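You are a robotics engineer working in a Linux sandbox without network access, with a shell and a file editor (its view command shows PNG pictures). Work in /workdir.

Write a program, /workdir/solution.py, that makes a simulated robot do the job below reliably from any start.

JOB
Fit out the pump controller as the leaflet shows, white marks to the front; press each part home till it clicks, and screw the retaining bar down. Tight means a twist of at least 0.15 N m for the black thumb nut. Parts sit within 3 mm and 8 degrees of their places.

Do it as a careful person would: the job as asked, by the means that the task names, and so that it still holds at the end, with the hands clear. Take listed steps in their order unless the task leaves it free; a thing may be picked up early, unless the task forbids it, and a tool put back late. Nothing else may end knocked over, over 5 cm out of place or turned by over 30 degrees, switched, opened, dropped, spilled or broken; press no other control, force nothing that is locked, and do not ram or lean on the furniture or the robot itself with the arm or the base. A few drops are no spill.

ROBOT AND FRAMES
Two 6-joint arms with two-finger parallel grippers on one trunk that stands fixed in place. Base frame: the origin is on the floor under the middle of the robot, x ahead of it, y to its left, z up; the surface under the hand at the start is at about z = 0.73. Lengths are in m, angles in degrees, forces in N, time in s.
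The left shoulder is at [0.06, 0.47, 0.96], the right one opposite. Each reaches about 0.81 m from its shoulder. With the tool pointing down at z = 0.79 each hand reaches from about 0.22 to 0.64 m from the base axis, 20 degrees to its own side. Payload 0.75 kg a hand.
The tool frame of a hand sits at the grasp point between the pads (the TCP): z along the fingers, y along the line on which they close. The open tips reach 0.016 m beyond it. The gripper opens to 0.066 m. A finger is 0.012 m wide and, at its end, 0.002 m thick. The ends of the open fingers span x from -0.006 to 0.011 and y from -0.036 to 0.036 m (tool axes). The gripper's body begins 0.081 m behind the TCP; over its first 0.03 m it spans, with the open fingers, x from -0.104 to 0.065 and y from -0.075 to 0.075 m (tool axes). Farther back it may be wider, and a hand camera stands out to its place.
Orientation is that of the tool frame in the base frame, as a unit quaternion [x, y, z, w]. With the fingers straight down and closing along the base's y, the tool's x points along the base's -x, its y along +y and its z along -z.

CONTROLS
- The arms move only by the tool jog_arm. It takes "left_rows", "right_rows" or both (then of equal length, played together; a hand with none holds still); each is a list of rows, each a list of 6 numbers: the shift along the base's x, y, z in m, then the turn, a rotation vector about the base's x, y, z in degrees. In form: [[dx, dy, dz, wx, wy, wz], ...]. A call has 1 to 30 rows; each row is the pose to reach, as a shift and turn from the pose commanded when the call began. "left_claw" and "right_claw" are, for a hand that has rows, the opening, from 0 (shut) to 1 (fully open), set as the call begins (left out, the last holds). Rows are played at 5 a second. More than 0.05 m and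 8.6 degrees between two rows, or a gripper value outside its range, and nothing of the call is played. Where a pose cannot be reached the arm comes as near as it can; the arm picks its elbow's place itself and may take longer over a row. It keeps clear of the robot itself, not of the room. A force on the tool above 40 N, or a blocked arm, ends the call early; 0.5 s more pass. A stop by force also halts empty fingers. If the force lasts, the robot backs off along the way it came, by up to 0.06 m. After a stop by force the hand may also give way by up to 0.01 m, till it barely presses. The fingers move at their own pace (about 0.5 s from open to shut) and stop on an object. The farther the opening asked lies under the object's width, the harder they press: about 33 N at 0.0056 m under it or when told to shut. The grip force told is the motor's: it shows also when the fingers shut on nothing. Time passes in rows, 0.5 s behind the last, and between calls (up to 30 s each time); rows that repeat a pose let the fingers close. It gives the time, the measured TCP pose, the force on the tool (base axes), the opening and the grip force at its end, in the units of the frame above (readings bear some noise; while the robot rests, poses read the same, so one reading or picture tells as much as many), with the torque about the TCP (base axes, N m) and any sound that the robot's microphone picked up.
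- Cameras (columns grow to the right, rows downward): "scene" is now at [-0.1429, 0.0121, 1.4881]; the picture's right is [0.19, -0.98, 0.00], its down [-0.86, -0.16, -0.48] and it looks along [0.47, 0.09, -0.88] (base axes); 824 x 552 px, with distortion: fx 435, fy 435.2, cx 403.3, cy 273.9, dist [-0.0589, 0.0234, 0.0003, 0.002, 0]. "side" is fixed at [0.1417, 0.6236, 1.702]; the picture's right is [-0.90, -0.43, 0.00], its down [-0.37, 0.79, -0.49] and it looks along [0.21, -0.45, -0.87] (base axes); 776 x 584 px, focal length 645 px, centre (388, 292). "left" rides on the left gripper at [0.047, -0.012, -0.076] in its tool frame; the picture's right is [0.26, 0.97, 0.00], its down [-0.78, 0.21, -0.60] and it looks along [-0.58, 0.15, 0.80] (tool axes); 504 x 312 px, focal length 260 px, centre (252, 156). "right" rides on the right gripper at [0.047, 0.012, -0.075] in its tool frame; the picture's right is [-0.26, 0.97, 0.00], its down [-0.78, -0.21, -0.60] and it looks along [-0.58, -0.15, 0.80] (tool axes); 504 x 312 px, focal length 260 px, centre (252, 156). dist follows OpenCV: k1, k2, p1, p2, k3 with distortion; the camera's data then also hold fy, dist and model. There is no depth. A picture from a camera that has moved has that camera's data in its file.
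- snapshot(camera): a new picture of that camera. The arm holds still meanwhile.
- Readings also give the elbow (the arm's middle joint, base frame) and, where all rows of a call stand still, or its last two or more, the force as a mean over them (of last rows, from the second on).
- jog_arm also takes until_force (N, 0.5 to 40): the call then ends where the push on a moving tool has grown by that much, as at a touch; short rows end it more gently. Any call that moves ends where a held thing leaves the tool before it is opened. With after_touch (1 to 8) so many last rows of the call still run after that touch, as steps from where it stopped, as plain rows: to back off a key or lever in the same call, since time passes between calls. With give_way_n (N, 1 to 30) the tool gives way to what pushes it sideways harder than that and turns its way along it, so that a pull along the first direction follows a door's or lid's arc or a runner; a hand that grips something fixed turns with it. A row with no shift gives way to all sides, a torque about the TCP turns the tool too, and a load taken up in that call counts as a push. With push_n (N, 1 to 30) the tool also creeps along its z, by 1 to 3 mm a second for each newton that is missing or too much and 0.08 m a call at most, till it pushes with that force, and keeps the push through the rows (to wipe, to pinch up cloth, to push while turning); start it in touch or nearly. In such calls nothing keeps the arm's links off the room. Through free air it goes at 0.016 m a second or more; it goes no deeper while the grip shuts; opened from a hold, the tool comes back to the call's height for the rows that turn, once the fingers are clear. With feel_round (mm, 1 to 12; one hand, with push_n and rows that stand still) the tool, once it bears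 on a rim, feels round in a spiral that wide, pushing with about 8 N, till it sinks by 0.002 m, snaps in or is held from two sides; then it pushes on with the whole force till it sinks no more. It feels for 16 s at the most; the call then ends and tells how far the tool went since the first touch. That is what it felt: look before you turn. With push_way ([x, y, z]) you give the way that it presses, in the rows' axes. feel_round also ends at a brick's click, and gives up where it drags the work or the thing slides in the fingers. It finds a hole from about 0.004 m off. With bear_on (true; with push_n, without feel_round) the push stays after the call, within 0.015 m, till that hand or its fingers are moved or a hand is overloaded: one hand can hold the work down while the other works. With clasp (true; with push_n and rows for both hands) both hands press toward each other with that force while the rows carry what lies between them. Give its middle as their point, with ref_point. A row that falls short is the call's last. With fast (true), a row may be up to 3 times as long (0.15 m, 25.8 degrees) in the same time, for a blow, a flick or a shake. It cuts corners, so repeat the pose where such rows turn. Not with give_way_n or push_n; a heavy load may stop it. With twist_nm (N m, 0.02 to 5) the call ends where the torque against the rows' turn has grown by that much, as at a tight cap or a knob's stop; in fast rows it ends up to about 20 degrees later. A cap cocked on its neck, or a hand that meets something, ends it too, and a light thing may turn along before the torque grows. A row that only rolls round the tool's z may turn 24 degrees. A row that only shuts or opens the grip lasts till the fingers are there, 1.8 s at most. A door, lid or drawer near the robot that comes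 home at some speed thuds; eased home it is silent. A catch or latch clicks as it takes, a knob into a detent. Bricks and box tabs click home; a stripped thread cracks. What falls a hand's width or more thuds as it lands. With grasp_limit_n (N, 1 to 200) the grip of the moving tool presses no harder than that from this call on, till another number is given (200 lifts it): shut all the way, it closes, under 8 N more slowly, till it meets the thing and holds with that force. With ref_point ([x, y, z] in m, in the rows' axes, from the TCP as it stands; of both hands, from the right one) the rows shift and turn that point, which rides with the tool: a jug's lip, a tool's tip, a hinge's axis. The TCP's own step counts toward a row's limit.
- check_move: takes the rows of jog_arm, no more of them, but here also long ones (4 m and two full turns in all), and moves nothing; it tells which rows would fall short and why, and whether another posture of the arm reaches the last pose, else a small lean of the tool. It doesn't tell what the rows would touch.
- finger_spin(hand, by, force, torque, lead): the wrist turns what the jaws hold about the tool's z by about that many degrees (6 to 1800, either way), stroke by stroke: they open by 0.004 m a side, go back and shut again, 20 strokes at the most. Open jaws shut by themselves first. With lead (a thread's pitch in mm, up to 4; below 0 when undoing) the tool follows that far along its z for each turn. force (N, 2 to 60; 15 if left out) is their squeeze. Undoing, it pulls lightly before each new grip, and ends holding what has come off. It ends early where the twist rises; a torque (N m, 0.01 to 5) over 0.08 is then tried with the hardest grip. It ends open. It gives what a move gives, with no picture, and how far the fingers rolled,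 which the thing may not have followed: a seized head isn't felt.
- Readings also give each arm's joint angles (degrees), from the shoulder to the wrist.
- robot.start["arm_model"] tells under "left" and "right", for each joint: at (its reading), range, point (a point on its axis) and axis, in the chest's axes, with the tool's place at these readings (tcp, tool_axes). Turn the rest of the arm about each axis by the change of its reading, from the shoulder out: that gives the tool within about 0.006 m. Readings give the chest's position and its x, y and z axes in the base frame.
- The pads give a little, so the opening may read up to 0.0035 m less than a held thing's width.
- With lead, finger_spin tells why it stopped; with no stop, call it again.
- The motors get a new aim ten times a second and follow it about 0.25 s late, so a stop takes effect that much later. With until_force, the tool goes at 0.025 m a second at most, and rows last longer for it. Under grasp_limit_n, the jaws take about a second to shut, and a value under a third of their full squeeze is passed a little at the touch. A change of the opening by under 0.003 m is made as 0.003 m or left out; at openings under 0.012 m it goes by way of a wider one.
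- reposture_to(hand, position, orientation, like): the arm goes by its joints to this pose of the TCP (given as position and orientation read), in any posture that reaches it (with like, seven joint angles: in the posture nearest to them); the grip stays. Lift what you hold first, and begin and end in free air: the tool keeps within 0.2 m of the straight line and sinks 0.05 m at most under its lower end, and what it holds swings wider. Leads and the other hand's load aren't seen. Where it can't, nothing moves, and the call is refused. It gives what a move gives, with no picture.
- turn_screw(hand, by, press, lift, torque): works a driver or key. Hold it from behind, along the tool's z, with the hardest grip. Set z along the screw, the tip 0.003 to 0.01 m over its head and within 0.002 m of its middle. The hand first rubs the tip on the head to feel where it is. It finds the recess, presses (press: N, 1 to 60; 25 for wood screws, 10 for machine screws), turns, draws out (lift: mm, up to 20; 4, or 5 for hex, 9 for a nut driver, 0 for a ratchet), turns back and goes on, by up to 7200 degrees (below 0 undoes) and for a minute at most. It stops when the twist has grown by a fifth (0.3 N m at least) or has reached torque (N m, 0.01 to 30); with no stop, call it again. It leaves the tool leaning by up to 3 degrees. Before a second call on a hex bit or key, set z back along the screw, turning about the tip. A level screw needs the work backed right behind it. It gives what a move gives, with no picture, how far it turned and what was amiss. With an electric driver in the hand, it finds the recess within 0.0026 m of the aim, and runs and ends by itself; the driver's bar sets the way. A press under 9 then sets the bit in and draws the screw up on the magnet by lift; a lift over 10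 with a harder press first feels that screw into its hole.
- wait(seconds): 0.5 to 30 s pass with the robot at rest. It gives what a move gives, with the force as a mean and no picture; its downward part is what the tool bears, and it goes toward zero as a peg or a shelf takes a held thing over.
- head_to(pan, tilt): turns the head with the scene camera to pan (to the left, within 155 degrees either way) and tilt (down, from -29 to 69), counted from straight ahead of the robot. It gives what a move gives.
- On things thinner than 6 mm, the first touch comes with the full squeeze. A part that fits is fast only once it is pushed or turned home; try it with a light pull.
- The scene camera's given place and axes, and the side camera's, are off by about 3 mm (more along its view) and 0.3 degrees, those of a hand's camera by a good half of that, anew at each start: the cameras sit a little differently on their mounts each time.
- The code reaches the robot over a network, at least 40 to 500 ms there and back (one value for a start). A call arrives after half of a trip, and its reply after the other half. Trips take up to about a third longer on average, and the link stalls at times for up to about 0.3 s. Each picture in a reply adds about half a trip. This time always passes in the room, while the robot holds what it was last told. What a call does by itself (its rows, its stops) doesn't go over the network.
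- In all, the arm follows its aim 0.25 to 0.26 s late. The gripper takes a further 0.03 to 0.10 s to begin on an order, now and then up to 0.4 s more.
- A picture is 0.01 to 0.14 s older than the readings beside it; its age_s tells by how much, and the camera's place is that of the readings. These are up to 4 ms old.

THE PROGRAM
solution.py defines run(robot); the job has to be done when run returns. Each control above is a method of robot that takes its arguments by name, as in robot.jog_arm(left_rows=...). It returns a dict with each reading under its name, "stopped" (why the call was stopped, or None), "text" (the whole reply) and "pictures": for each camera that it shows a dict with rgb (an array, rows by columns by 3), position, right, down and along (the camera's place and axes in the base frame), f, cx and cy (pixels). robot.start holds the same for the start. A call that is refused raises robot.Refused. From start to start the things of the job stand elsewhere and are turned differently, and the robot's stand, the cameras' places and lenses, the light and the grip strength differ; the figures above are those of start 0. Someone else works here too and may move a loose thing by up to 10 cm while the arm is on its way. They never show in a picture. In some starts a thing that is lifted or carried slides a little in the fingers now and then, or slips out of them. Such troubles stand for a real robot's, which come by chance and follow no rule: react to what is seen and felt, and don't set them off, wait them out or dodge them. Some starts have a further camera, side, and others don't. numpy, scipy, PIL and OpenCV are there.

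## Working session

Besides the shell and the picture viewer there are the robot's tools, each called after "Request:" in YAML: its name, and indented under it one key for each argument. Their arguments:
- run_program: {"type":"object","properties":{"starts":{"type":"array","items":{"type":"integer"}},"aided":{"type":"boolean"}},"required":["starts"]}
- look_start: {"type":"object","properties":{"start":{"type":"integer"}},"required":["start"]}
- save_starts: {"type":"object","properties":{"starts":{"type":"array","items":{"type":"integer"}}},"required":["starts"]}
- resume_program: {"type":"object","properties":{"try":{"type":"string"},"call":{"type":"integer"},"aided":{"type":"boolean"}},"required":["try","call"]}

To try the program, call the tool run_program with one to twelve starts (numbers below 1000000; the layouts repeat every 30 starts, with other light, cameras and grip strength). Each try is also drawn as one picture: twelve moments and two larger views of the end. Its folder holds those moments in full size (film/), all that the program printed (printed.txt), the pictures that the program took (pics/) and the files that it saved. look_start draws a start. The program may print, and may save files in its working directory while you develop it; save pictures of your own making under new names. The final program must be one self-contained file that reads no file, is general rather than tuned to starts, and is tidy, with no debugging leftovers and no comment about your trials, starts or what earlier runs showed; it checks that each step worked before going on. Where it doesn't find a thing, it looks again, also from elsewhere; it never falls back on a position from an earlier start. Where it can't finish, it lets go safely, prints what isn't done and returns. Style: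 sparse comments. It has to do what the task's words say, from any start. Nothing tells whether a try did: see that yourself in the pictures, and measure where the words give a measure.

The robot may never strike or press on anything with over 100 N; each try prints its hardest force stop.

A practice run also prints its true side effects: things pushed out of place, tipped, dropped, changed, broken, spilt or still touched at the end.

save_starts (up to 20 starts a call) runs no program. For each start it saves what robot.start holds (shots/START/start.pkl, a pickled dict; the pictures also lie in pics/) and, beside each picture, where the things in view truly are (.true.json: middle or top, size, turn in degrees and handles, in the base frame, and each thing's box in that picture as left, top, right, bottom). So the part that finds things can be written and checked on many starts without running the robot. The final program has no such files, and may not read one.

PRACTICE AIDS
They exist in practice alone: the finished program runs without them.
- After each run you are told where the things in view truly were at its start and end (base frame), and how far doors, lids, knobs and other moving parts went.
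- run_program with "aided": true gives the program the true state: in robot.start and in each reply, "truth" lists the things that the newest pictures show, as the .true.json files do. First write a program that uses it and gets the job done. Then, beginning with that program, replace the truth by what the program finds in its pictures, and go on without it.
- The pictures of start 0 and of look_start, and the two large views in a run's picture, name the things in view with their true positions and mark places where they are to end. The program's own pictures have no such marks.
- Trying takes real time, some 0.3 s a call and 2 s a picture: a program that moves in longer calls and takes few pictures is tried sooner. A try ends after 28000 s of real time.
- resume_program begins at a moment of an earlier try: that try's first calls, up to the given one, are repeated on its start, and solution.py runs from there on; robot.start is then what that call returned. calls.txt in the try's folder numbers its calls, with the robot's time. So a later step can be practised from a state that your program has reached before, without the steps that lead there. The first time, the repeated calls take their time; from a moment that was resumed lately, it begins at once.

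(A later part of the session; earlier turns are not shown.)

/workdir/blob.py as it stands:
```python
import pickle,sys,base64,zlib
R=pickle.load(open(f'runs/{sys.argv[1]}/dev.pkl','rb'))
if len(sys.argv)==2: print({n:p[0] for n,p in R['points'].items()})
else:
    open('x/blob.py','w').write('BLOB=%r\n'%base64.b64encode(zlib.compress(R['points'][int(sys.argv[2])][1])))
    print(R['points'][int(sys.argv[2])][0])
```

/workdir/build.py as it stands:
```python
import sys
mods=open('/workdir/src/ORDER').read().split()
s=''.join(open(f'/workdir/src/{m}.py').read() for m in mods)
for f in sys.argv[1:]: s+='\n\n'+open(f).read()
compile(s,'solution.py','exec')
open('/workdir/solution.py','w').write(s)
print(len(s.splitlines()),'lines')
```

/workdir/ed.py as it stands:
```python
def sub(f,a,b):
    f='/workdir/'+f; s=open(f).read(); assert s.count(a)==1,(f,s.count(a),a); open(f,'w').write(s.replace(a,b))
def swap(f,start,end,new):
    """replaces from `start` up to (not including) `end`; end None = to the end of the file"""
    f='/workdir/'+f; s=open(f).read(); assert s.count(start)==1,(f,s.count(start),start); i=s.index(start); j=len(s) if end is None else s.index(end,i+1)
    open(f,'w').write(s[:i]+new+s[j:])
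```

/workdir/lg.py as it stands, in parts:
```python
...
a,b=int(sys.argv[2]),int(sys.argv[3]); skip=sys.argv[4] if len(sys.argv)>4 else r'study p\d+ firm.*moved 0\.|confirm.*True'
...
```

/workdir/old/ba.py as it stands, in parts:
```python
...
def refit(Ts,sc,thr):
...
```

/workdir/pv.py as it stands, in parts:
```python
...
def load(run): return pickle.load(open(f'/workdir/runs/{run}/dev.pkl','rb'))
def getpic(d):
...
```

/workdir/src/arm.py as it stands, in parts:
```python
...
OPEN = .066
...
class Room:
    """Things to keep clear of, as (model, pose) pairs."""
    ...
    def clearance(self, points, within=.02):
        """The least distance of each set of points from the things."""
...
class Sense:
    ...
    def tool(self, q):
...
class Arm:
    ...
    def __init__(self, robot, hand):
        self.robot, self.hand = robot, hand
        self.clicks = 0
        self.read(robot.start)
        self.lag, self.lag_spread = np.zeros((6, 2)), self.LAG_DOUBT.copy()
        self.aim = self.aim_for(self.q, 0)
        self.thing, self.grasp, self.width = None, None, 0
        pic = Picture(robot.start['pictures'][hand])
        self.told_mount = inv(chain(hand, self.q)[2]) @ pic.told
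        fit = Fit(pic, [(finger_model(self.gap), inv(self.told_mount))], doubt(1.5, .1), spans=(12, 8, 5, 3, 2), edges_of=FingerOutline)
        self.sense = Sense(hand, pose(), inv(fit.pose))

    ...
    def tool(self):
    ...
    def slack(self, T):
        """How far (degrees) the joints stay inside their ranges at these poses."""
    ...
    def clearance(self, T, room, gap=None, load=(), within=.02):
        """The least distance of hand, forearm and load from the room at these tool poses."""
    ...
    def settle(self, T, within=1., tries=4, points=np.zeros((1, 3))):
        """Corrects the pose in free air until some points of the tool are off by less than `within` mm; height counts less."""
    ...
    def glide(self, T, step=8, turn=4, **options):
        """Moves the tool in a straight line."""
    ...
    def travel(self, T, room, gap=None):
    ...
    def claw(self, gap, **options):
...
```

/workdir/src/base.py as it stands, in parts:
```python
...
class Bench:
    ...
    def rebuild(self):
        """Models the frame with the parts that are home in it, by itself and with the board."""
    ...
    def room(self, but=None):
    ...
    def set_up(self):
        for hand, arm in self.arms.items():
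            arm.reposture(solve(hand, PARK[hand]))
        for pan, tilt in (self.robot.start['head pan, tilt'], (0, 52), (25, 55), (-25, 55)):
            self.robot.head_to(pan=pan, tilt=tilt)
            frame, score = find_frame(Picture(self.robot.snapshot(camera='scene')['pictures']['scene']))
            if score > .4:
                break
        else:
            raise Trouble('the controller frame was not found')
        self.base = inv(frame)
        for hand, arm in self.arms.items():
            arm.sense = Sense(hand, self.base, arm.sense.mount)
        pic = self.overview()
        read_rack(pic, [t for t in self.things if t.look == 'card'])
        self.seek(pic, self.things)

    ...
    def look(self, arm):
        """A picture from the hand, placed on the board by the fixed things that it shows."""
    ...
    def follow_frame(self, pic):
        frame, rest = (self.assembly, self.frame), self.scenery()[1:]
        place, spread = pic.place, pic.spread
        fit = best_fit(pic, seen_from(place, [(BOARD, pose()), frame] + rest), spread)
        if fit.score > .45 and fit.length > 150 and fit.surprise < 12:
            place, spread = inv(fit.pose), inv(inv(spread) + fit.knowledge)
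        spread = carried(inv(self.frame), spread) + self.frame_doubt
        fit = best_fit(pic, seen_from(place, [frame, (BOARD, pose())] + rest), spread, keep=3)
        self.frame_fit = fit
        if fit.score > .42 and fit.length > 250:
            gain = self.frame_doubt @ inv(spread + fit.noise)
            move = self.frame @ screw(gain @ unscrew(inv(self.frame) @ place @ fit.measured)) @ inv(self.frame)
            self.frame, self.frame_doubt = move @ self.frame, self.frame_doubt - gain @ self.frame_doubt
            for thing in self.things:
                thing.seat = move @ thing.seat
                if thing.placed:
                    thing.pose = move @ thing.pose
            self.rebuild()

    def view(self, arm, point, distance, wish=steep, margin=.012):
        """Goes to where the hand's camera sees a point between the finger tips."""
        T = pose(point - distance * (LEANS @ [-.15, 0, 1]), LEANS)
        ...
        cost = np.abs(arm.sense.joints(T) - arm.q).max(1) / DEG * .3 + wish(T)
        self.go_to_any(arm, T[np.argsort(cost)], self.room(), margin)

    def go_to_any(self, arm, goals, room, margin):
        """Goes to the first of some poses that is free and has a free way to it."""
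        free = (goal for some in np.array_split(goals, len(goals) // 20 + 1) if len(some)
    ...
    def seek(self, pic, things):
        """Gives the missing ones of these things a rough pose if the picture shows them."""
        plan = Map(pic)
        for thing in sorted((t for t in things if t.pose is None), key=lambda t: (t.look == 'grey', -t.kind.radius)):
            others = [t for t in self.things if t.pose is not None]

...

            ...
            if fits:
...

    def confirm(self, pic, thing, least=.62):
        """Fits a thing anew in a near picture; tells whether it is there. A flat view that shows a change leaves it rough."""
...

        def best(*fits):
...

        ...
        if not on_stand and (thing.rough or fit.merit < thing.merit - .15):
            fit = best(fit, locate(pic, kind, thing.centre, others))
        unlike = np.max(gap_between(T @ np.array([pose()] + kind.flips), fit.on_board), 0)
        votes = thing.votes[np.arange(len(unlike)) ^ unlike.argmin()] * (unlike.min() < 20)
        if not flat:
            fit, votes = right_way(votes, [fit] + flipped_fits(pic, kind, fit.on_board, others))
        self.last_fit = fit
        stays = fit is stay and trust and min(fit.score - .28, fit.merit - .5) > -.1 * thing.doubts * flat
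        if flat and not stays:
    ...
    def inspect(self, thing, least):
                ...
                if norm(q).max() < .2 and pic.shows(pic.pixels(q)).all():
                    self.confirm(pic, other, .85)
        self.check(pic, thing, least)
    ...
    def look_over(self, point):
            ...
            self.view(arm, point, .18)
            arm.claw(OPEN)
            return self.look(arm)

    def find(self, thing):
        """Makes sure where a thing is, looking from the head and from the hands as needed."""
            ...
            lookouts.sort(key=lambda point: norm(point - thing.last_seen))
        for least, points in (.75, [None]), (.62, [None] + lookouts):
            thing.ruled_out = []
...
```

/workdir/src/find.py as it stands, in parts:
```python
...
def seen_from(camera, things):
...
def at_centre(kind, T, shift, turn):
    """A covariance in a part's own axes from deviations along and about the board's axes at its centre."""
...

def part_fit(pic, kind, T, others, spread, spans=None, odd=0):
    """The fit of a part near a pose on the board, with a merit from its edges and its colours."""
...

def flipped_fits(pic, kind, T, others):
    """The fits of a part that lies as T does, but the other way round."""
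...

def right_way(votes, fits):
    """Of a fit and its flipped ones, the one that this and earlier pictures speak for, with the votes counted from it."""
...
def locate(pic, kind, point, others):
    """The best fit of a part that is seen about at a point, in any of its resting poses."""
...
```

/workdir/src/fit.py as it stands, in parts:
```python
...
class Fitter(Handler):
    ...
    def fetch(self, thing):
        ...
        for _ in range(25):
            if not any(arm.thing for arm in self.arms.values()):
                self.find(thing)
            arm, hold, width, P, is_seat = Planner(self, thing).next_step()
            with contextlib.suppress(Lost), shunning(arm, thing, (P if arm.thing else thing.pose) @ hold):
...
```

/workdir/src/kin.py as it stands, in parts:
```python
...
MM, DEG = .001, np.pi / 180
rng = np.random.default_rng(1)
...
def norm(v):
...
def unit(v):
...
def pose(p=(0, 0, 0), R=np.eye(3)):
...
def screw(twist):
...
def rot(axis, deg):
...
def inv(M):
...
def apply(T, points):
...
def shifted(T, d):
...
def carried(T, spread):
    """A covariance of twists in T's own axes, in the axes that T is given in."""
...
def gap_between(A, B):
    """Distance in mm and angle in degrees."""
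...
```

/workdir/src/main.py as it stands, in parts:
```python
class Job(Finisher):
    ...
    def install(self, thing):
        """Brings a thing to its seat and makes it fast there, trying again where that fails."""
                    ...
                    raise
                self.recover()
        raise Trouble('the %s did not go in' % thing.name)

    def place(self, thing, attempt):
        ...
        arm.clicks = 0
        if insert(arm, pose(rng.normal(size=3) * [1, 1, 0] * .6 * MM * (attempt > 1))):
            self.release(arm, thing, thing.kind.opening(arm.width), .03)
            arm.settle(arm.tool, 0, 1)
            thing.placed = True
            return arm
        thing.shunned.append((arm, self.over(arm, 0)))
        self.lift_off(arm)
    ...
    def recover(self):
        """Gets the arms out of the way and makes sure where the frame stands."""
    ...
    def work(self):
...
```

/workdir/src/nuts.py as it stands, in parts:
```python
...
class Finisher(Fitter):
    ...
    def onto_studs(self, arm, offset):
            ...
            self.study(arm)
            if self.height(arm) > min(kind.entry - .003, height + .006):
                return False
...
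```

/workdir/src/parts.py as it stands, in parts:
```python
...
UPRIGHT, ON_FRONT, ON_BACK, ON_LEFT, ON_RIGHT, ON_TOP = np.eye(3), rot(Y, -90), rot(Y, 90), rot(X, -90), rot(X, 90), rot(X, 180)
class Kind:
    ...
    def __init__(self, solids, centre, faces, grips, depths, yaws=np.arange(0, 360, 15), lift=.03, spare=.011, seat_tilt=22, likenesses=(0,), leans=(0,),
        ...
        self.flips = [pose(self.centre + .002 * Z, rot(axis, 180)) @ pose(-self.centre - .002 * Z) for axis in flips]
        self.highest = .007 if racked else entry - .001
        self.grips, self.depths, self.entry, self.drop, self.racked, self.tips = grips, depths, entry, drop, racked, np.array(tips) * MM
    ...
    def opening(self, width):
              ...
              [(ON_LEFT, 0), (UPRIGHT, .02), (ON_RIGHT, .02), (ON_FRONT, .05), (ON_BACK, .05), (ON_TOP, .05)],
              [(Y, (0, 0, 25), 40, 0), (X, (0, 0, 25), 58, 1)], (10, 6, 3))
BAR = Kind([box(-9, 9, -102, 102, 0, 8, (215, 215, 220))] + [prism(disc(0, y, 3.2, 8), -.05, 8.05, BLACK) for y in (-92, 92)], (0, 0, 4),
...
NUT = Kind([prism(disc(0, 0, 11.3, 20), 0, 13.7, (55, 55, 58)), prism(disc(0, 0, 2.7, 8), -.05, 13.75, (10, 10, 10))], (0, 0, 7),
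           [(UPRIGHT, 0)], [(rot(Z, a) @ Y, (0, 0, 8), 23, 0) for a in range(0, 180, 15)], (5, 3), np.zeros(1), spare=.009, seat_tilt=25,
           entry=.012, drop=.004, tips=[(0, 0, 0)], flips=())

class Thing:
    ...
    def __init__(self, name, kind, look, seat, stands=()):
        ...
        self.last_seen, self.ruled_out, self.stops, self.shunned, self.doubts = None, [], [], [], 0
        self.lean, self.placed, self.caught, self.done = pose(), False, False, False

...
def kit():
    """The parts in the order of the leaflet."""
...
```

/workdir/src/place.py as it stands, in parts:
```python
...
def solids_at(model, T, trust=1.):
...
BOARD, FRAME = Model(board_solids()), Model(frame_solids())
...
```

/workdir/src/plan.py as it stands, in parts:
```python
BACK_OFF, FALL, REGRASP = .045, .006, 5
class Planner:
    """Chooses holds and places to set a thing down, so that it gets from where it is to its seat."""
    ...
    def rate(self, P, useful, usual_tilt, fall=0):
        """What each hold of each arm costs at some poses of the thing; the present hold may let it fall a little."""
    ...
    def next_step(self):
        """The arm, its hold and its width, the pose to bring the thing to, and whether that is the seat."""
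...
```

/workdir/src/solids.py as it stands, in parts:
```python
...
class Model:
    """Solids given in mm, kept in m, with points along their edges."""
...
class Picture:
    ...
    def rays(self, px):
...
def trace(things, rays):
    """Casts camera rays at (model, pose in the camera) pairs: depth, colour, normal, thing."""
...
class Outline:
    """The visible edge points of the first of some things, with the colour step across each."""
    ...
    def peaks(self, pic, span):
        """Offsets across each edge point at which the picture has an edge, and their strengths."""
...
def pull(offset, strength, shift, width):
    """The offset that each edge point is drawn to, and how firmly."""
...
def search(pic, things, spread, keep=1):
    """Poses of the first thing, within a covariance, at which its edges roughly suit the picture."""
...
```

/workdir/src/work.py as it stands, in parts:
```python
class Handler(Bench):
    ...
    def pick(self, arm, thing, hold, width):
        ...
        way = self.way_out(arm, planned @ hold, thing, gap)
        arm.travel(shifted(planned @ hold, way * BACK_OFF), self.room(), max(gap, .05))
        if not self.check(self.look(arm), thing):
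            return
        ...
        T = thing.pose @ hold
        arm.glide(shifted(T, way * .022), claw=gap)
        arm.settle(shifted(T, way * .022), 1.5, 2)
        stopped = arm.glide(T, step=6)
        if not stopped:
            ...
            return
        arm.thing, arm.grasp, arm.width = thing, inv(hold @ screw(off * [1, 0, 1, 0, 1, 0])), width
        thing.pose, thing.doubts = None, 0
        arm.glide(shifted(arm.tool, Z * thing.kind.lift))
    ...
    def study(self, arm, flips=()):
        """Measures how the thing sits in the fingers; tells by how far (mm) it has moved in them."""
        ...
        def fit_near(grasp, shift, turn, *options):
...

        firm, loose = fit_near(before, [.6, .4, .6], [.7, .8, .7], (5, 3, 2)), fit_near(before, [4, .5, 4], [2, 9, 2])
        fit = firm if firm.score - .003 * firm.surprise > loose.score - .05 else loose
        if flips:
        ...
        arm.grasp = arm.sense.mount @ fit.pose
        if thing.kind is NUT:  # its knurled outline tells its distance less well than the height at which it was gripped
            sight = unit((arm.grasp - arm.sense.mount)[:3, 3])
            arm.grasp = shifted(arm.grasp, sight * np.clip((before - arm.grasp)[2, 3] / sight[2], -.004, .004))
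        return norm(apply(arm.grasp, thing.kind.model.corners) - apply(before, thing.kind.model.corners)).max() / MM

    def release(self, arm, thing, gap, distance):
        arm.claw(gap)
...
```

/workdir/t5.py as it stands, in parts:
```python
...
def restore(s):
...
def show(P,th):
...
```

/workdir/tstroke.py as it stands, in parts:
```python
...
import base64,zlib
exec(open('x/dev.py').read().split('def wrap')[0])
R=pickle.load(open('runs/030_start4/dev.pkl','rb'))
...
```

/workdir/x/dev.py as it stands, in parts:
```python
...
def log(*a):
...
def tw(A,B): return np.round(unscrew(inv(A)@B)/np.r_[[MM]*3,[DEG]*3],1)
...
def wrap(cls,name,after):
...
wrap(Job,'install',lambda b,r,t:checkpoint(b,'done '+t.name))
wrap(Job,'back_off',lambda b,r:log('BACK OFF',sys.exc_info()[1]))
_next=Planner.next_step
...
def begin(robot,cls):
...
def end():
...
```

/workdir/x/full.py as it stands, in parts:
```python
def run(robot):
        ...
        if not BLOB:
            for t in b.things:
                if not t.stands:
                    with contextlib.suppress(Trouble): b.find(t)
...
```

View /workdir/v/a.png

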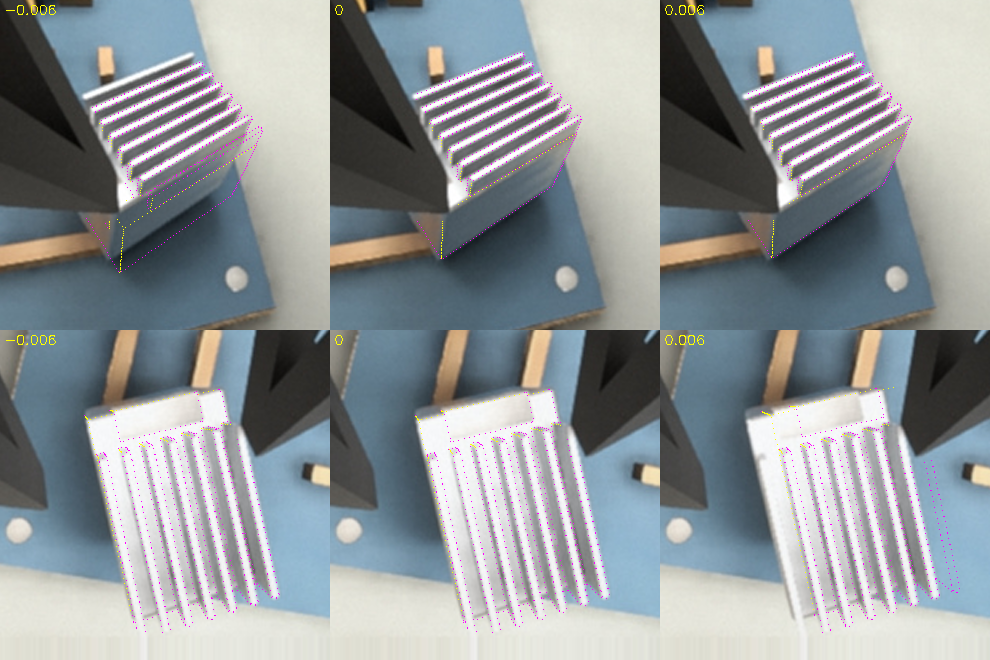

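```bash
cd /workdir; mkdir -p old/src_034; cp src/* old/src_034/; cat > t.py <<'EOF'
from ed import *
# polish in confirm
sub('src/base.py',"""            fit = best(fit, locate(pic, kind, thing.centre, others))
""","""            fit = best(fit, locate(pic, kind, thing.centre, others))
        if not on_stand and not flat:
            fit = best(fit, refit(pic, kind, fit.on_board, others))
""")
swap('src/find.py','def flipped_fits','def right_way','''def refit(pic, kind, T, others):
    """The best fit of a part within a few mm, level, of a pose."""
    return part_fit(pic, kind, T, others, at_centre(kind, T, [2.8, 2.8, .5], [1, 1, 3]) + carried(inv(T), pic.spread))


def flipped_fits(pic, kind, T, others):
    """The fits of a part that lies as T does, but the other way round."""
    lowest = apply(T, kind.model.corners)[:, 2].min()
    return [refit(pic, kind, shifted(T @ flip, Z * (lowest - apply(T @ flip, kind.model.corners)[:, 2].min())), others) for flip in kind.flips]


''')
# grey plug: sought last, and held to a higher merit
sub('src/base.py',"self.seek(pic, self.things)","self.seek(pic, [t for t in self.things if t.look != 'grey'])")
sub('src/base.py',"key=lambda t: (t.look == 'grey', -t.kind.radius)):","key=lambda t: -t.kind.radius):")
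sub('src/base.py',"self.confirm(pic, other, .85)","self.confirm(pic, other, other.sure + .1)")
sub('src/base.py',"for least, points in (.75, [None]), (.62, [None] + lookouts):","for least, points in (thing.sure, [None]), (thing.sure - .12, [None] + lookouts):")
sub('src/parts.py',"""        self.lean, self.placed""","""        self.sure = .95 if look == 'grey' else .75  # plain grey is easily mistaken, so its fit has to be better
        self.lean, self.placed""")
sub('src/main.py',"""        for thing in self.things:
            if not thing.stands:""","""        for thing in sorted(self.things, key=lambda t: t.sure):
            if not thing.stands:""")
sub('x/full.py',"for t in b.things:\n                if not t.stands:","for t in sorted(b.things,key=lambda t:t.sure):\n                if not t.stands:")
sub('src/main.py',"""                self.recover()
        raise""","""                thing.rough |= not thing.placed
                self.recover()
        raise""")
# nut
sub('src/parts.py',"""           [(UPRIGHT, 0)], [(rot(Z, a) @ Y, (0, 0, 8), 23, 0) for a in range(0, 180, 15)], (5, 3), np.zeros(1), spare=.009, seat_tilt=25,
           entry=.012,""","""           [(UPRIGHT, 0)] + [(rot(Z, a) @ ON_FRONT, .05) for a in range(0, 180, 15)],
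           [(rot(Z, a) @ Y, (0, 0, 8), 23, 0) for a in range(0, 180, 15)], (5, 3), np.zeros(1), spare=.009, seat_tilt=25, entry=.012,""")
sub('src/nuts.py',"height + .006):","height + .9 * kind.drop):")
sub('src/work.py',"""than the height at which it was gripped
            sight = unit((arm.grasp - arm.sense.mount)[:3, 3])
            arm.grasp = shifted(arm.grasp, sight * np.clip((before - arm.grasp)[2, 3] / sight[2], -.004, .004))
""","""than the place at which it was gripped
            sight = unit((arm.grasp - arm.sense.mount)[:3, 3])
            along, moved = np.array([sight, (arm.grasp - before)[:3, 3]]) @ before[:3, :3] * [1, 1, .5]
            arm.grasp = shifted(arm.grasp, -sight * (along @ moved) / (along @ along))
""")
# approach
sub('src/work.py',"""        arm.travel(shifted(planned @ hold, way * BACK_OFF), self.room(), max(gap, .05))
""","""        backs = np.outer(np.arange(.02, .07, .003), way)
        back = backs[np.argmax(arm.clearance(shifted(planned @ hold, backs), Room([(thing.kind.model, planned)]), 0) > .003)]
        arm.travel(shifted(planned @ hold, way * max(BACK_OFF, norm(back) + .012)), self.room(), max(gap, .05))
""")
sub('src/work.py',"""        arm.glide(shifted(T, way * .022), claw=gap)
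        arm.settle(shifted(T, way * .022), 1.5, 2)
""","""        arm.glide(shifted(T, back), claw=gap)
        arm.settle(shifted(T, back), 1.5, 2)
""")
EOF
python t.py; grep -n "NUT = " -A3 src/parts.py; python lg.py 034_start6 0 9999 'NOTHING' 150 | head -30; python lg.py 034_start10 0 140 'NOTHING' 170 | head -120
```

```text
79:NUT = Kind([prism(disc(0, 0, 11.3, 20), 0, 13.7, (55, 55, 58)), prism(disc(0, 0, 2.7, 8), -.05, 13.75, (10, 10, 10))], (0, 0, 7),
80-           [(UPRIGHT, 0)] + [(rot(Z, a) @ ON_FRONT, .05) for a in range(0, 180, 15)],
81-           [(rot(Z, a) @ Y, (0, 0, 8), 23, 0) for a in range(0, 180, 15)], (5, 3), np.zeros(1), spare=.009, seat_tilt=25, entry=.012, drop=.004, tips=[(0, 0, 0)], flips=())
82-
5 set up [-0.59 -0.01 -0.74] ['supply module']
11  confirm p3 green plug True 0.59 0.90 1.04 [-40.1 -352.7 8.3] up [1 0 -0.]
13  confirm p4 grey plug True 0.55 0.48 0.80 [113 -397.7 10.9] up [-0.14 -0 -0.99]
15  confirm p5 rear relay True 0.70 0.63 1.01 [-92.1 -228 11.] up [1 0 -0.]
17  confirm p6 front relay True 0.73 0.58 1.02 [19.6 -287.5 10.8] up [1 0 -0.]
25  confirm p10 supply module True 0.69 0.63 1.01 [133.5 -411 19.3] up [-0 -1 0.]
27  confirm p11 left thumb nut True 0.65 0.84 1.07 [-84.2 -355 7.1] up [-0 0 1.]
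29  confirm p12 right thumb nut True 0.68 0.73 1.04 [-125.5 -60.4 7.2] up [-0 0 1.]
29 ## point surveyed
29 plan green plug 1200 13.24 R w31 c0.6 30>60(-152,-353 up) R w31 c0.0 15>15(seat)
31  confirm p13 green plug True 0.51 0.74 0.88 [-40.2 -352.7 8.2] up [1 -0 -0.]
39  study p14 LOOSE 0.41 1.16 0.51 moved 1.18 [0.6 -0.1 0.1 0.3 0.4 0.2] gap 29.8 
39 picked True 29.80 33.00
39 plan green plug 1200 9.31 R w31 c0.0 -1>60(-152,-353 up) R w31 c0.0 15>15(seat)
41  study p15 LOOSE 0.77 8.86 0.82 moved 2.76 [-0.8 0.1 -0.2 -0.1 -1.2 -0.2] gap 29.8 
46  confirm p16 green plug True 0.63 0.48 0.87 [-154.4 -353.4 15.8] up [-0.01 -0 1.]
46 plan green plug 0 2.26 R w31 c0.0 15>15(seat)
49  look p17 False 0.69 237 1.19
49  confirm p17 green plug True 0.67 0.86 1.10 [-152.5 -355 15.8] up [-0.01 -0 1.]
54  look p18 False 0.69 165 1.54
54  study p18 firm 0.76 3.51 0.76 moved 1.08 gap 29.8 
54 picked True 29.80 32.90
54 plan green plug 0 1.73 R w31 c0.0 -1>15(seat)
56  study p19 firm 0.63 0.65 0.63 moved 0.51 gap 29.8 [-2 2.5 28 0.2 -0.3 0.]
56 ## point over green plug
58  study p20 firm 0.58 0.13 0.57 moved 0.22 gap 29.8 [-0.9 0.4 10.1 -0 -0 0.]
61  study p21 firm 0.60 0.09 0.59 moved 0.18 gap 29.8 [-0.2 -0.3 8 0 0.1 0.]
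64  study p22 firm 0.60 0.06 0.60 moved 0.15 gap 29.8 [-0.6 -0.1 9.7 0.2 0.2 -0.]
67  study p23 firm 0.63 0.05 0.63 moved 0.09 gap 29.8 [1.5 0.2 12.5 0.2 -0.5 0.]
69  lined [-1.3 -0.5 10.2 -0.1 0.4 -0.2]
5 set up [-0.44 -0 -0.74] []
11  confirm p3 green plug True 0.54 0.80 0.95 [-134.3 -32.6 8.2] up [1 0 0.]
18  confirm p6 rear relay True 0.76 0.63 1.07 [12.9 -284 10.6] up [1 0 -0.]
18  confirm p6 grey plug True 0.81 0.94 1.28 [-48 -292.6 8.2] up [1 0 -0.]
20  confirm p7 front relay True 0.79 0.71 1.14 [-110.9 -334.9 10.8] up [1 -0 -0.]
22  confirm p8 supply module True 0.68 0.68 1.02 [125.2 -398.4 20.5] up [-0 -1 0.]
24  confirm p9 left thumb nut True 0.77 0.53 1.03 [-75.5 -238.2 7.2] up [0 -0 1.]
26  confirm p10 right thumb nut True 0.75 0.45 0.98 [-114.8 -212.9 7.2] up [0 -0 1.]
26 ## point surveyed
26 plan green plug 1200 12.03 L w31 c0.6 55>35(-156,-98 up) R w31 c0.0 0>0(seat)
29  confirm p11 green plug True 0.55 0.45 0.77 [-134.3 -33.2 8.3] up [1 -0 -0.]
34  study p12 firm 0.54 0.76 0.57 moved 0.55 gap 29.6 [-76.1 25.8 9.8 -67.8 -70.9 -66.7]
34 picked True 29.60 32.70
34 plan green plug 1200 7.33 L w31 c0.0 -1>35(-163,-18 up) R w31 c0.0 0>0(seat)
36  look p13 False 0.76 234 0.07
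36  study p13 firm 0.75 0.46 0.75 moved 0.42 gap 29.6 
41  confirm p14 green plug True 0.62 0.76 1.00 [-162.6 -19.2 14.9] up [0 -0 1.]
41 plan green plug 0 1.24 R w31 c0.0 0>0(seat)
44  confirm p15 green plug False 0.00 0.29 0.15 [-162.6 -19.2 14.9] up [0 -0 1.]
44 picked False 50.20 0.00
46  confirm p16 green plug True 0.59 0.67 0.88 [-65.8 -76.2 41.5] up [0.99 -0.06 -0.12]
46 plan green plug 1200 10.00 R w31 c0.6 37>60(-7,-396 up) R w31 c0.0 0>0(seat)
48  confirm p17 green plug True 0.54 0.65 0.86 [-65.4 -75 41.4] up [0.99 -0.06 -0.12]
56  confirm p18 green plug True 0.59 0.66 0.88 [-65.8 -76.9 42.5] up [0.99 -0.11 -0.08]
56 picked False 41.80 0.00
58  confirm p19 green plug True 0.64 0.66 0.97 [-66.8 -76.5 42.5] up [0.99 -0.11 -0.08]
58 plan green plug 1200 9.67 R w31 c0.6 50>45(-38,-242 up) R w31 c0.0 0>0(seat)
60  confirm p20 green plug ROUGH 0.36 0.76 0.70 [-43.9 -75.5 32.3] up [1 -0 0.]
60 picked False 49.80 0.10
62  confirm p21 green plug True 0.54 0.74 0.88 [-54.2 -74.3 34.7] up [-0 0 -1.]
62 plan green plug 2500 19.99 R w16 c1.1 60>30(-97,-380 ly) R w16 c0.5 45>45(4,-372 up) R w31 c0.0 0>0(seat)
65  confirm p22 green plug True 0.21 0.49 0.43 [-56 -73.7 34.6] up [0 0 -1.]
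71  frame 0.29 954 3.27 [0 0 0.] 6.00
71  look p23 False 0.22 999 1.13
71  study p23 LOOSE 0.18 0.64 0.40 moved 5.90 [-0 3 -5.3 -0.5 -0.3 0.5] gap 16.0 [-5.3 -4.4 34.9 177.5 -1.4 -4.4]
71 picked True 16.00 32.70
71 plan green plug 1500 15.46 R w16 c0.0 -1>30(-97,-380 ly) R w16 c0.5 45>45(4,-372 up) R w31 c0.0 0>0(seat)
72 stopped stopped in row 3 (right hand): the force on the tool passed its limit at 40 N (the readings are from after the stop)
73 BACK OFF the right arm was stopped on its way
74 stopped stopped in row 3 (right hand): the force on the tool passed its limit at 40 N (the readings are from after the stop)
74 plan green plug 1500 17.46 R w16 c0.0 -1>30(-97,-380 ly) R w16 c0.5 45>45(4,-372 up) R w31 c0.0 0>0(seat)
76  frame 0 0 0.00 [0 0 0.] 8.49
80  frame 0.64 1737 9.84 [-19 -18.1 -0.4] 0.29
80  confirm p26 green plug True 0.72 0.84 1.14 [-160.1 -70 7.8] up [-1 0 -0.]
80 plan green plug 2500 17.33 R w31 c0.6 0>0(4,-402 ly) R w31 c2.5 50>40(seat)
83  confirm p27 green plug True 0.65 0.87 1.08 [-160 -70 7.8] up [-1 0 0.]
90  study p28 firm 0.52 1.57 0.53 moved 0.73 gap 29.6 
90 picked True 29.60 33.20
90 plan green plug 1200 16.33 R w31 c0.0 -1>0(4,-402 ly) R w31 c2.5 50>40(seat)
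92  look p29 False 0.65 225 1.06
92  study p29 firm 0.63 0.46 0.63 moved 0.34 gap 29.6 
98  confirm p30 green plug True 0.71 0.90 1.15 [2.9 -407.5 9.5] up [-1 0.01 -0.]
98 plan green plug 0 6.94 R w31 c0.6 50>40(seat)
100  confirm p31 green plug True 0.73 0.64 1.05 [2.1 -409 9.3] up [-1 0.01 -0.01]
105  study p32 firm 0.71 1.31 0.71 moved 0.65 gap 29.6 
105 picked True 29.60 33.10
105 plan green plug 0 3.80 R w31 c0.0 -1>40(seat)
107  study p33 firm 0.70 0.04 0.70 moved 0.11 gap 29.6 [-0.8 0 27 0.2 0.1 0.2]
107 ## point over green plug
109  study p34 firm 0.73 0.01 0.73 moved 0.05 gap 29.6 [-1.3 0.2 11 -0.2 0.2 0.5]
112  study p35 firm 0.66 0.01 0.66 moved 0.05 gap 29.6 [-0.4 0.3 12.3 -0.1 0.2 0.2]
115  study p36 firm 0.72 0.11 0.73 moved 0.16 gap 29.6 [-0.8 -0.4 10.4 -0.1 0.2 0.]
118  study p37 firm 0.72 0.11 0.72 moved 0.18 gap 29.6 [0.8 2.1 13.2 0.4 0.1 0.3]
120  lined [0.7 0.2 11 0.2 -0.1 0.]
122  bear 8 [-0.2 0.3 6.9 0 -0.1 -0.4] [0.7 3.3 8.9] 
123  feel [-0.1 0.4 4.7 -0.2 -0.1 0.6] [-2.5 -3.8 13.2] ['went: [0.0001, -0.0001, -0.002]']
124  bear 18 [-0.1 0 5 0.1 0.4 -0.4] [2.6 -3.6 16.3] 
125  bear 18 [-0 0.1 5 0.2 0.1 -0.4] [-0.7 0.9 18.6] 
126  bear 26 [0 -0.4 2.3 0.8 0.6 -1.1] [4.1 5.1 20.3] 
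127  bear 26 [0.2 -0.3 0.9 0.4 0.1 -0.2] [1.1 -0.2 24.2] ['heard: snap']
127  pushed 1 [0.2 -0.3 0.9 0.4 0.1 -0.2]
128  bear 0 [-0.3 0 0.3 0.1 -0.3 -0.2] [-1.2 -1.2 -0.2] 
129  frame 0.56 1671 0.53 [-19.1 -17.7 -0.3] 0.51
129  study p38 firm 0.72 0.55 0.72 moved 0.30 gap 29.6 [-0.2 -0.2 0.6 0.3 -0.8 -0.2]
129  IN 1 [-0.2 -0.2 0.6 0.3 -0.8 -0.2]
132 ## point released
133  frame 0.58 1701 0.96 [-19 -17.5 -0.3] 0.37
133  rise p39 green plug 0.28 0.76 [0 -0.3 0.3 0.5 -1.1 0.1]
133 ## point done green plug
133 plan grey plug 1200 11.61 R w31 c2.5 50>40(seat)
136  confirm p40 grey plug True 0.69 0.34 0.85 [-48.1 -293.3 8.2] up [1 -0 -0.01]
```

```bash
cd /workdir; python pv.py 4 1.5 250 034_start10 16-23; grep -n -E '^ *(4[89]|5[0-9]|60) ' runs/034_start10/calls.txt | cut -c1-200
```

```text
48:48 136.4 s snapshot
49:49 138.7 s jog_arm
50:50 139.5 s reposture_to
51:51 141.1 s jog_arm
52:52 142.0 s reposture_to
53:53 143.0 s jog_arm
54:54 144.0 s jog_arm
55:55 146.0 s jog_arm
56:56 146.3 s snapshot
57:57 148.6 s jog_arm
58:58 148.7 s snapshot
59:59 160.3 s jog_arm
60:60 160.4 s snapshot
```

View /workdir/v/a.png

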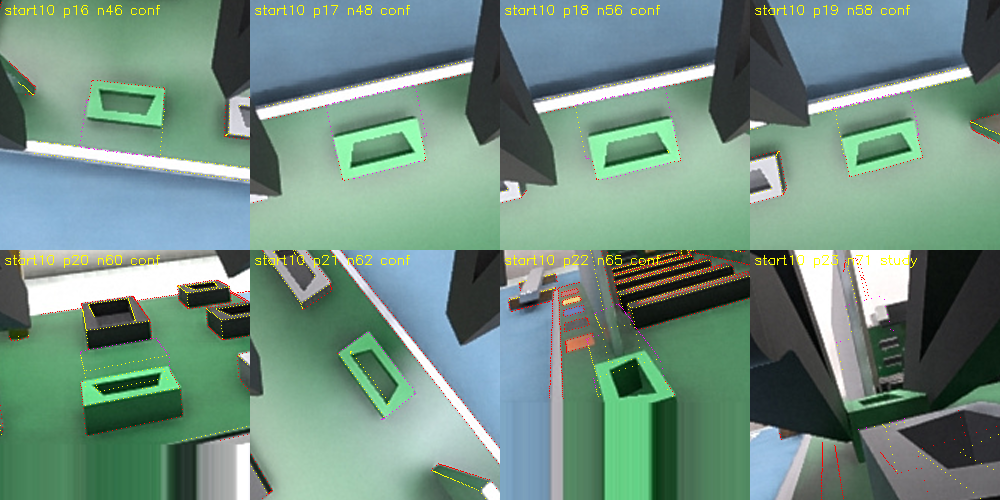

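```bash
cd /workdir; cat > t11.py <<'EOF'
from pv import *
import re,glob
def seen_through(pic, things):
    edges = Outline(pic, things[1:], most=2500)
    if not len(edges.px): return 0,0
    weights = edges.weights * (trace(things, pic.rays(edges.px))[3] == 0)
    return pull(*edges.peaks(pic, 2), 0 * weights, .8)[1] @ weights / (weights.sum() + 10), weights.sum()
K=kit(); names=[t.name for t in K]; out=[]
t0=time.time()
for run in sys.argv[1:]:
    R=load(run); used={}
    for l in open(f'runs/{run}/log.txt'):
        m=re.search(r'confirm p(\d+) (.*?) (True|False|ROUGH) ([-\d.]+) ([-\d.]+) ([-\d.]+)',l)
        if not m: continue
        k,i=int(m[1]),names.index(m[2]); d=R['pics'][k]; p=getpic(d); T=[T for j,T in d['show'] if j==i][0]
        fixed=Model(BOARD.solids+solids_at(FRAME,d['frame'])+[s for t,dn in zip(K,d['done']) if dn for s in solids_at(t.kind.model,d['frame']@t.seat,.5)])
        others=[(fixed,pose())]+[(K[j].kind.model,S) for j,S in enumerate(d['poses']) if S is not None and j!=i and not d['done'][j]]
        v,w=seen_through(p,seen_from(p.place,[(K[i].kind.model,T)]+others))
        out.append((v,w,run,k,m[2],m[3],m[4],m[6]))
print(len(out),time.time()-t0)
for o in sorted([o for o in out if o[5]!='False'],reverse=True)[:25]: print('%.2f %.0f'%o[:2],*o[2:])
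print(np.percentile([o[0] for o in out if o[5]=='True'],[50,75,90,95]))
EOF
python t11.py 034_start10 034_start1 034_start6 034_start11 034_start2 034_start5 034_start12 034_start8
```

```text
292 44.59866285324097
0.71 63 034_start10 20 green plug ROUGH 0.36 0.70
0.63 79 034_start10 22 green plug True 0.21 0.43
0.62 107 034_start10 17 green plug True 0.54 0.86
0.61 108 034_start10 18 green plug True 0.59 0.88
0.57 82 034_start10 16 green plug True 0.59 0.88
0.56 82 034_start10 19 green plug True 0.64 0.97
0.47 69 034_start10 21 green plug True 0.54 0.88
0.40 137 034_start11 90 blue card True 0.54 0.77
0.39 210 034_start12 112 orange card True 0.73 0.95
0.38 234 034_start5 104 yellow card True 0.73 0.83
0.37 186 034_start5 132 orange card True 0.71 0.90
0.37 113 034_start12 103 black card True 0.64 0.88
0.36 230 034_start12 89 blue card True 0.69 0.90
0.35 238 034_start8 113 blue card True 0.66 0.85
0.35 108 034_start11 117 orange card True 0.69 0.93
0.34 223 034_start12 80 yellow card True 0.78 0.85
0.33 213 034_start11 82 yellow card True 0.73 0.88
0.32 147 034_start5 95 red card True 0.61 0.85
0.29 275 034_start10 115 blue card True 0.66 0.92
0.29 126 034_start12 90 blue card True 0.52 0.80
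0.28 233 034_start2 98 blue card True 0.62 0.83
0.28 38 034_start11 7 supply module True 0.75 1.20
0.27 25 034_start8 15 green plug True 0.57 0.77
0.26 244 034_start2 81 red card True 0.54 0.72
0.26 230 034_start10 106 yellow card True 0.73 0.82
[0.    0.069 0.226 0.343]
```

```bash
cd /workdir; cat > t.py <<'EOF'
from ed import *
sub('src/find.py','def part_fit(','''def seen_through(pic, things):
    """How well those edges of the fixed things show that the first thing would hide."""
    edges = Outline(pic, things[1:], most=2500)
    weights = edges.weights * (trace(things, pic.rays(edges.px))[3] == 0)
    return weights.any() and pull(*edges.peaks(pic, 2), 0 * weights, .8)[1] @ weights / (weights.sum() + 10)


def part_fit(''')
sub('src/base.py',"""        stays = fit is stay""","""        if not on_stand and seen_through(pic, seen_from(pic.place, [(kind.model, fit.on_board)] + others)) > .4:
            return False
        stays = fit is stay""")
EOF
python t.py; cat > t12.py <<'EOF'
from t5 import *
for run,which in (('034_start6','surveyed'),('034_start3','end')):
    R=load(run); s=[pickle.loads(v[1]) for v in R['points'].values() if v[0]==which][0]
    b=restore(s); b.things[1].pose=None
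    for t in b.things[:4]: t.pose=t.seat; t.done=True
    b.rebuild()
    th=b.things[4]; print(th.pose.round(3),th.centre)
    P=Planner(b,th); first=P.rate(th.pose[None],True,50); print(np.isfinite(first).sum((0,2)))
    t0=time.time()
    try: P.next_step()
    except Trouble as x: print(x)
    show(P,th); print(time.time()-t0)
EOF
python t12.py
```

```text
[[ 0.723 -0.002 -0.691  0.15 ]
 [ 0.691 -0.     0.723 -0.428]
 [-0.001 -1.     0.001  0.019]
 [ 0.     0.     0.     1.   ]] [ 0.133 -0.411  0.019]
[0 0]
no way was found to bring the supply module to its place
supply module 2500 inf 
8.631178140640259
[[ 0.682 -0.001 -0.731  0.146]
 [ 0.731 -0.002  0.682 -0.401]
 [-0.002 -1.    -0.001  0.02 ]
 [ 0.     0.     0.     1.   ]] [ 0.128 -0.385  0.02 ]
[0 0]
no way was found to bring the supply module to its place
supply module 2500 inf 
9.231216192245483
```

```bash
cd /workdir; ls; ls shots | tr '\n' ' '; python - <<'EOF'
import json,glob
for s in (3,6,21,1,10):
    f=glob.glob(f'shots/{s}/pics/*scene*.true.json') or glob.glob(f'shots/{s}/**/*scene*.true.json',recursive=True)
    d=json.load(open(f[0])); 
    L=d if isinstance(d,list) else d.get('things',d)
    print(s,[(t['name'][:12],[round(v,3) for v in (t.get('middle') or t.get('top'))]) for t in L if any(k in t['name'] for k in('supply','plug','relay','nut'))])
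EOF
```

```text
ba.py
ba2.py
blob.py
build.py
calls.py
crop.py
crops.py
devlib.py
ed.py
explore_lib.py
lg.py
mont.py
old
ortho.py
pics
pv.py
refine.py
runs
shots
solution.py
src
start0
stats.py
t.py
t1.py
t10.py
t11.py
t12.py
t2.py
t3.py
t4.py
t5.py
t6.py
t7.py
t8.py
t9.py
table.txt
tabulate.py
tplan.py
treg.py
tstroke.py
v
views.py
x
0 1 10 11 12 13 14 15 16 17 18 19 2 20 21 22 23 24 25 26 27 28 29 3 4 5 6 7 8 9 Traceback (most recent call last):
  File "<stdin>", line 6, in <module>
TypeError: 'NoneType' object is not iterable
```

```bash
cd /workdir; python - <<'EOF'
import json,glob
f=glob.glob(f'shots/6/pics/*scene*.true.json'); d=json.load(open(f[0])); print(str(d)[:1500])
EOF
cat tplan.py | head -40
```

```text
{'time_s': 0.0, 'things': [{'name': 'retaining bar', 'centre': [0.487, 0.31, 0.756], 'size': [0.204, 0.018, 0.008], 'yaw': -90.0, 'tilt': 0, 'foot_top_z': [0.752, 0.76], 'box': [177, 357, 276, 372]}, {'name': 'red plug-in card', 'centre': [0.617, 0.264, 0.793], 'size': [0.014, 0.1, 0.106], 'yaw': -90.0, 'tilt': 1, 'foot_top_z': [0.74, 0.846]}, {'name': 'yellow plug-in card', 'centre': [0.617, 0.399, 0.793], 'size': [0.014, 0.1, 0.106], 'yaw': -90.0, 'tilt': 1, 'foot_top_z': [0.74, 0.846], 'box': [181, 284, 205, 338]}, {'name': 'blue plug-in card', 'centre': [0.617, 0.311, 0.793], 'size': [0.014, 0.1, 0.106], 'yaw': 90.0, 'tilt': 1, 'foot_top_z': [0.74, 0.846], 'box': [225, 303, 237, 338]}, {'name': 'black plug-in card', 'centre': [0.617, 0.219, 0.793], 'size': [0.014, 0.1, 0.106], 'yaw': -90.0, 'tilt': 1, 'foot_top_z': [0.74, 0.846], 'box': [266, 301, 280, 336]}, {'name': 'orange plug-in card', 'centre': [0.617, 0.354, 0.793], 'size': [0.014, 0.1, 0.106], 'yaw': -90.0, 'tilt': 1, 'foot_top_z': [0.74, 0.846], 'box': [202, 287, 224, 337]}, {'name': 'supply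 module', 'centre': [0.725, -0.41, 0.76], 'size': [0.04, 0.058, 0.063], 'yaw': 16.0, 'tilt': 90, 'foot_top_z': [0.74, 0.78], 'box': [511, 264, 544, 287]}, {'name': 'amber relay', 'centre': [0.5, -0.226, 0.75], 'size': [0.028, 0.021, 0.043], 'yaw': 20.0, 'tilt': 90, 'foot_top_z': [0.74, 0.761], 'box': [465, 338, 488, 355]}, {'name': 'amber relay', 'centre': [0.61, -0.287, 0.75], 'size': [0.028, 0.021, 0.043], 'yaw': 85.0, 'tilt
from devlib import *
import json
def fake(N):
    st=pickle.load(open(f'shots/{N}/start.pkl','rb'))
    tr={}
    for f in ('scene','side','left','right'):
        try: J=json.load(open(f'shots/{N}/pics/000_{f}.true.json'))
        except FileNotFoundError: continue
        J=J['things'] if isinstance(J,dict) else J
        for t in J: tr[(t['name'],tuple(t['centre']))]=t
    tr=list(tr.values())
    F=[t for t in tr if t['name']=='controller frame'][0]['centre']; o=np.array([F[0],F[1],.74])
    b=Bench.__new__(Bench); b.base=pose(-o); b.things=kit(); b.arms={}; b.busy=None
    for h in HANDS:
        a=Arm.__new__(Arm); a.hand=h; a.sense=Sense(h,b.base,pose()); a.thing=None; a.gap=OPEN; b.arms[h]=a
    for th in b.things:
        w={'green':'green term','grey':'grey term','amber':'relay','steel':'supply','black':'nut','bar':'retaining','card':th.name.split()[0]+' plug-in'}[th.look]
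        c=[t for t in tr if w in t['name']]
        if not c: print('missing',th.name); continue
        t=c[0]; tr.remove(t); c=np.array(t['centre'])-o
        if th.stands:
            th.pose=min(th.stands,key=lambda T:abs(T[1,3]-c[1])+.01*((T[0,0]>0)!=(t['yaw']<0)))
        else:
            R=UPRIGHT if t['tilt']<45 else ON_LEFT if th.look=='steel' else ON_FRONT
            th.pose=th.kind.resting(rot(Z,t['yaw']+90)@R,c*[1,1,0])
        th.rough=False
    return b,o
if __name__=='__main__':
  for N in map(int,sys.argv[1:]):
    b,o=fake(N); print('==',N,o)
    for th in b.things:
        t=time.time()
        if th.pose is None: th.pose=th.seat; continue
        P=Planner(b,th)
        try: P.next_step(); ok=''
        except Trouble as e: ok='FAIL'
        count,total,path,grips,it=P.report; H=len(P.holds); prev=th.pose; d=[]
        for (seat,T),g in zip(path,grips):
            h=P.holds[g%H]; tl=lambda A:np.arccos(-(A@h)[2,2])/DEG
            d.append('%s w%.0f c%.1f %.0f>%.0f(%s)'%('LR'[g//H],P.widths[g%H]/MM,P.costs[g%H],tl(prev),tl(T),'seat' if seat else '%d,%d %s'%(T[0,3]/MM,T[1,3]/MM,'up' if T[2,2]>.9 else 'ly'))); prev=T
```

```bash
cd /workdir; cat > t.py <<'EOF'
from ed import *
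sub('src/parts.py',"[(Y, (0, 0, 25), 40, 0), (X, (0, 0, 25), 58, 1)], (10, 6, 3))","[(Y, (0, 0, 25), 40, 0), (X, (0, 0, 25), 58, 1)] + [(X, (0, y, z), 58, 5) for y in (-9, 9) for z in (13, 37)], (10, 6, 3))")
EOF
python t.py; python t12.py; python - <<'EOF'
import json,glob
for s in range(30):
    tr={}
    for f in glob.glob(f'shots/{s}/pics/*.true.json'):
        for t in json.load(open(f))['things']: tr[(t['name'],tuple(t['centre']))]=t
    far=[(t['name'][:12],t['centre'][:2],t['tilt']) for t in tr.values() if any(k in t['name'] for k in('supply','terminal','relay','nut')) and t['centre'][0]>.6]
    if far: print(s,far)
EOF
```

```text
[[ 0.723 -0.002 -0.691  0.15 ]
 [ 0.691 -0.     0.723 -0.428]
 [-0.001 -1.     0.001  0.019]
 [ 0.     0.     0.     1.   ]] [ 0.133 -0.411  0.019]
[0 8]
supply module 1500 21.9 R w58 c5.6 45>45(-73,-251 up) R w40 c0.0 35>35(seat)
15.193981647491455
[[ 0.682 -0.001 -0.731  0.146]
 [ 0.731 -0.002  0.682 -0.401]
 [-0.002 -1.    -0.001  0.02 ]
 [ 0.     0.     0.     1.   ]] [ 0.128 -0.385  0.02 ]
[0 2]
supply module 1500 24.1 R w58 c7.5 50>40(-155,-117 up) R w40 c0.0 35>35(seat)
15.601522445678711
3 [('supply modul', [0.679, -0.38], 2), ('amber relay', [0.619, -0.247], 90)]
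6 [('supply modul', [0.725, -0.41], 90), ('amber relay', [0.61, -0.287], 90)]
21 [('grey termina', [0.619, -0.252], 90)]
```

```bash
cd /workdir; cat > t.py <<'EOF'
from ed import *
sub('src/work.py',"""        arm.thing, arm.grasp, arm.width = thing, inv(hold @ screw(off * [1, 0, 1, 0, 1, 0])), width
""","""        arm.thing, arm.hold, arm.grasp, arm.width = thing, hold, inv(hold @ screw(off * [1, 0, 1, 0, 1, 0])), width
""")
sub('src/arm.py',"self.thing, self.grasp, self.width = None, None, 0","self.thing, self.hold, self.grasp, self.width = None, None, None, 0")
sub('src/work.py',"""        firm, loose = fit_near(before, [.6, .4, .6], [.7, .8, .7], (5, 3, 2)), fit_near(before, [4, .5, 4], [2, 9, 2])
""","""        firm = fit_near(before, [.6, .4, .6], [.7, .8, .7], (5, 3, 2))
        slides = np.outer([0, .008, .016][:3 if thing.kind.racked and firm.score < .45 else 1], -arm.tool[2, :3])
        loose = max((fit_near(grasp, [4, .5, 4], [2, 9, 2]) for grasp in shifted(before, slides)), key=lambda f: f.score)
""")
sub('src/work.py',"""    def release(self""",'''    def grip_deeper(self, arm):
        """Stands a card that has slid in the fingers on the board beside the rack, and slides the fingers down it again."""
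        P = np.array([T @ pose(y * Y) for T in arm.thing.stands for y in (-.014, .014)])
        P = P[(arm.clearance(P @ arm.hold, self.room(), arm.width + .004) > MM) & (arm.slack(P @ arm.hold) > 1)]
        T = shifted(P, Z * .012) @ inv(arm.grasp)
        over = self.go_to_any(arm, T[np.argsort(np.sum(gap_between(arm.tool, T), 0))], self.room(), .003)
        if not arm.glide(shifted(over, -Z * .018), step=3) and arm.gap > arm.width / 2:
            arm.glide(shifted(over, -Z * .012) @ arm.grasp @ arm.hold, step=4, claw=arm.width + .003)
            arm.claw(0)
            arm.grasp = inv(arm.hold)
        arm.glide(shifted(arm.tool, Z * .03))
        self.study(arm)

    def release(self''')
sub('src/fit.py',"""            if not any(arm.thing for arm in self.arms.values()):
                self.find(thing)
""","""            if self.busy and self.busy.thing and thing.kind.racked and (self.busy.grasp @ self.busy.hold)[2, 3] > .008:
                with contextlib.suppress(Lost, Trouble):
                    self.grip_deeper(self.busy)
            if not any(arm.thing for arm in self.arms.values()):
                self.find(thing)
""")
sub('src/main.py',"""        if insert(arm, pose(rng.normal(size=3) * [1, 1, 0] * .6 * MM * (attempt > 1))):
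            self.release(arm, thing, thing.kind.opening(arm.width), .03)
            arm.settle(arm.tool, 0, 1)
            thing.placed = True
            return arm
""","""        try:
            entered = insert(arm, pose(rng.normal(size=3) * [1, 1, 0] * .6 * MM * (attempt > 1)))
        except Lost:  # it may have fallen into its place
            entered, thing.pose = True, thing.seat
        if entered:
            self.release(arm, thing, thing.kind.opening(arm.width), .03)
            arm.settle(arm.tool, 0, 1)
            thing.placed = True
            return arm
""")
sub('src/parts.py',"self.highest = .007 if racked","self.highest = .011 if racked")
sub('src/base.py',"""        self.go_to_any(arm, T[np.argsort(cost)], self.room(), margin)
""","""        self.go_to_any(arm, T[np.argsort(cost)], self.room(), margin)
        if arm.gap < .045 and arm.clearance(arm.tool, self.room(), OPEN) > .004:
            arm.claw(OPEN)
""")
sub('src/base.py',"""            arm.claw(OPEN)
            return self.look(arm)""","""            return self.look(arm)""")
sub('x/dev.py',"wrap(Job,'back_off'","wrap(Handler,'grip_deeper',lambda b,r,arm:log('DEEPER',tw(pose(),arm.grasp@arm.hold)))\nwrap(Job,'back_off'")
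EOF
python t.py; python blob.py 034_start14 | head -30; python blob.py 034_start9 | tail -12
```

```text
{26: 'surveyed', 57: 'over green plug', 79: 'released', 80: 'done green plug', 107: 'over grey plug', 134: 'released', 135: 'done grey plug', 160: 'over rear relay', 182: 'released', 183: 'done rear relay', 208: 'over front relay', 230: 'released', 231: 'done front relay', 257: 'over supply module', 278: 'released', 279: 'done supply module', 291: 'over red card', 447: 'over red card', 467: 'released', 506: 'done red card', 522: 'over yellow card', 541: 'released', 579: 'done yellow card', 1026: 'end'}
{23: 'surveyed', 51: 'over green plug', 72: 'released', 73: 'done green plug', 99: 'over grey plug', 115: 'released', 116: 'done grey plug', 139: 'over rear relay', 156: 'released', 157: 'done rear relay', 166: 'over front relay', 190: 'released', 191: 'done front relay', 216: 'over supply module', 239: 'released', 240: 'done supply module', 258: 'over red card', 281: 'released', 282: 'done red card', 294: 'over yellow card', 310: 'released', 311: 'done yellow card', 326: 'over blue card', 881: 'end'}
```

```bash
cd /workdir; cat > x/next.py <<'EOF'
def run(robot):
    b=None
    try:
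        b=begin(robot,Job)
        for t in [t for t in b.things if not t.done][:COUNT]: b.install(t)
    except Trouble as e: log('FAILED',e)
    except Exception: log('CRASH',traceback.format_exc()[-700:].replace('\n','|'))
    end()
EOF
echo "COUNT=2" > x/n.py; python blob.py 034_start14 279; python build.py x/dev.py x/blob.py x/n.py x/next.py
```

```text
done supply module
2043 lines
```

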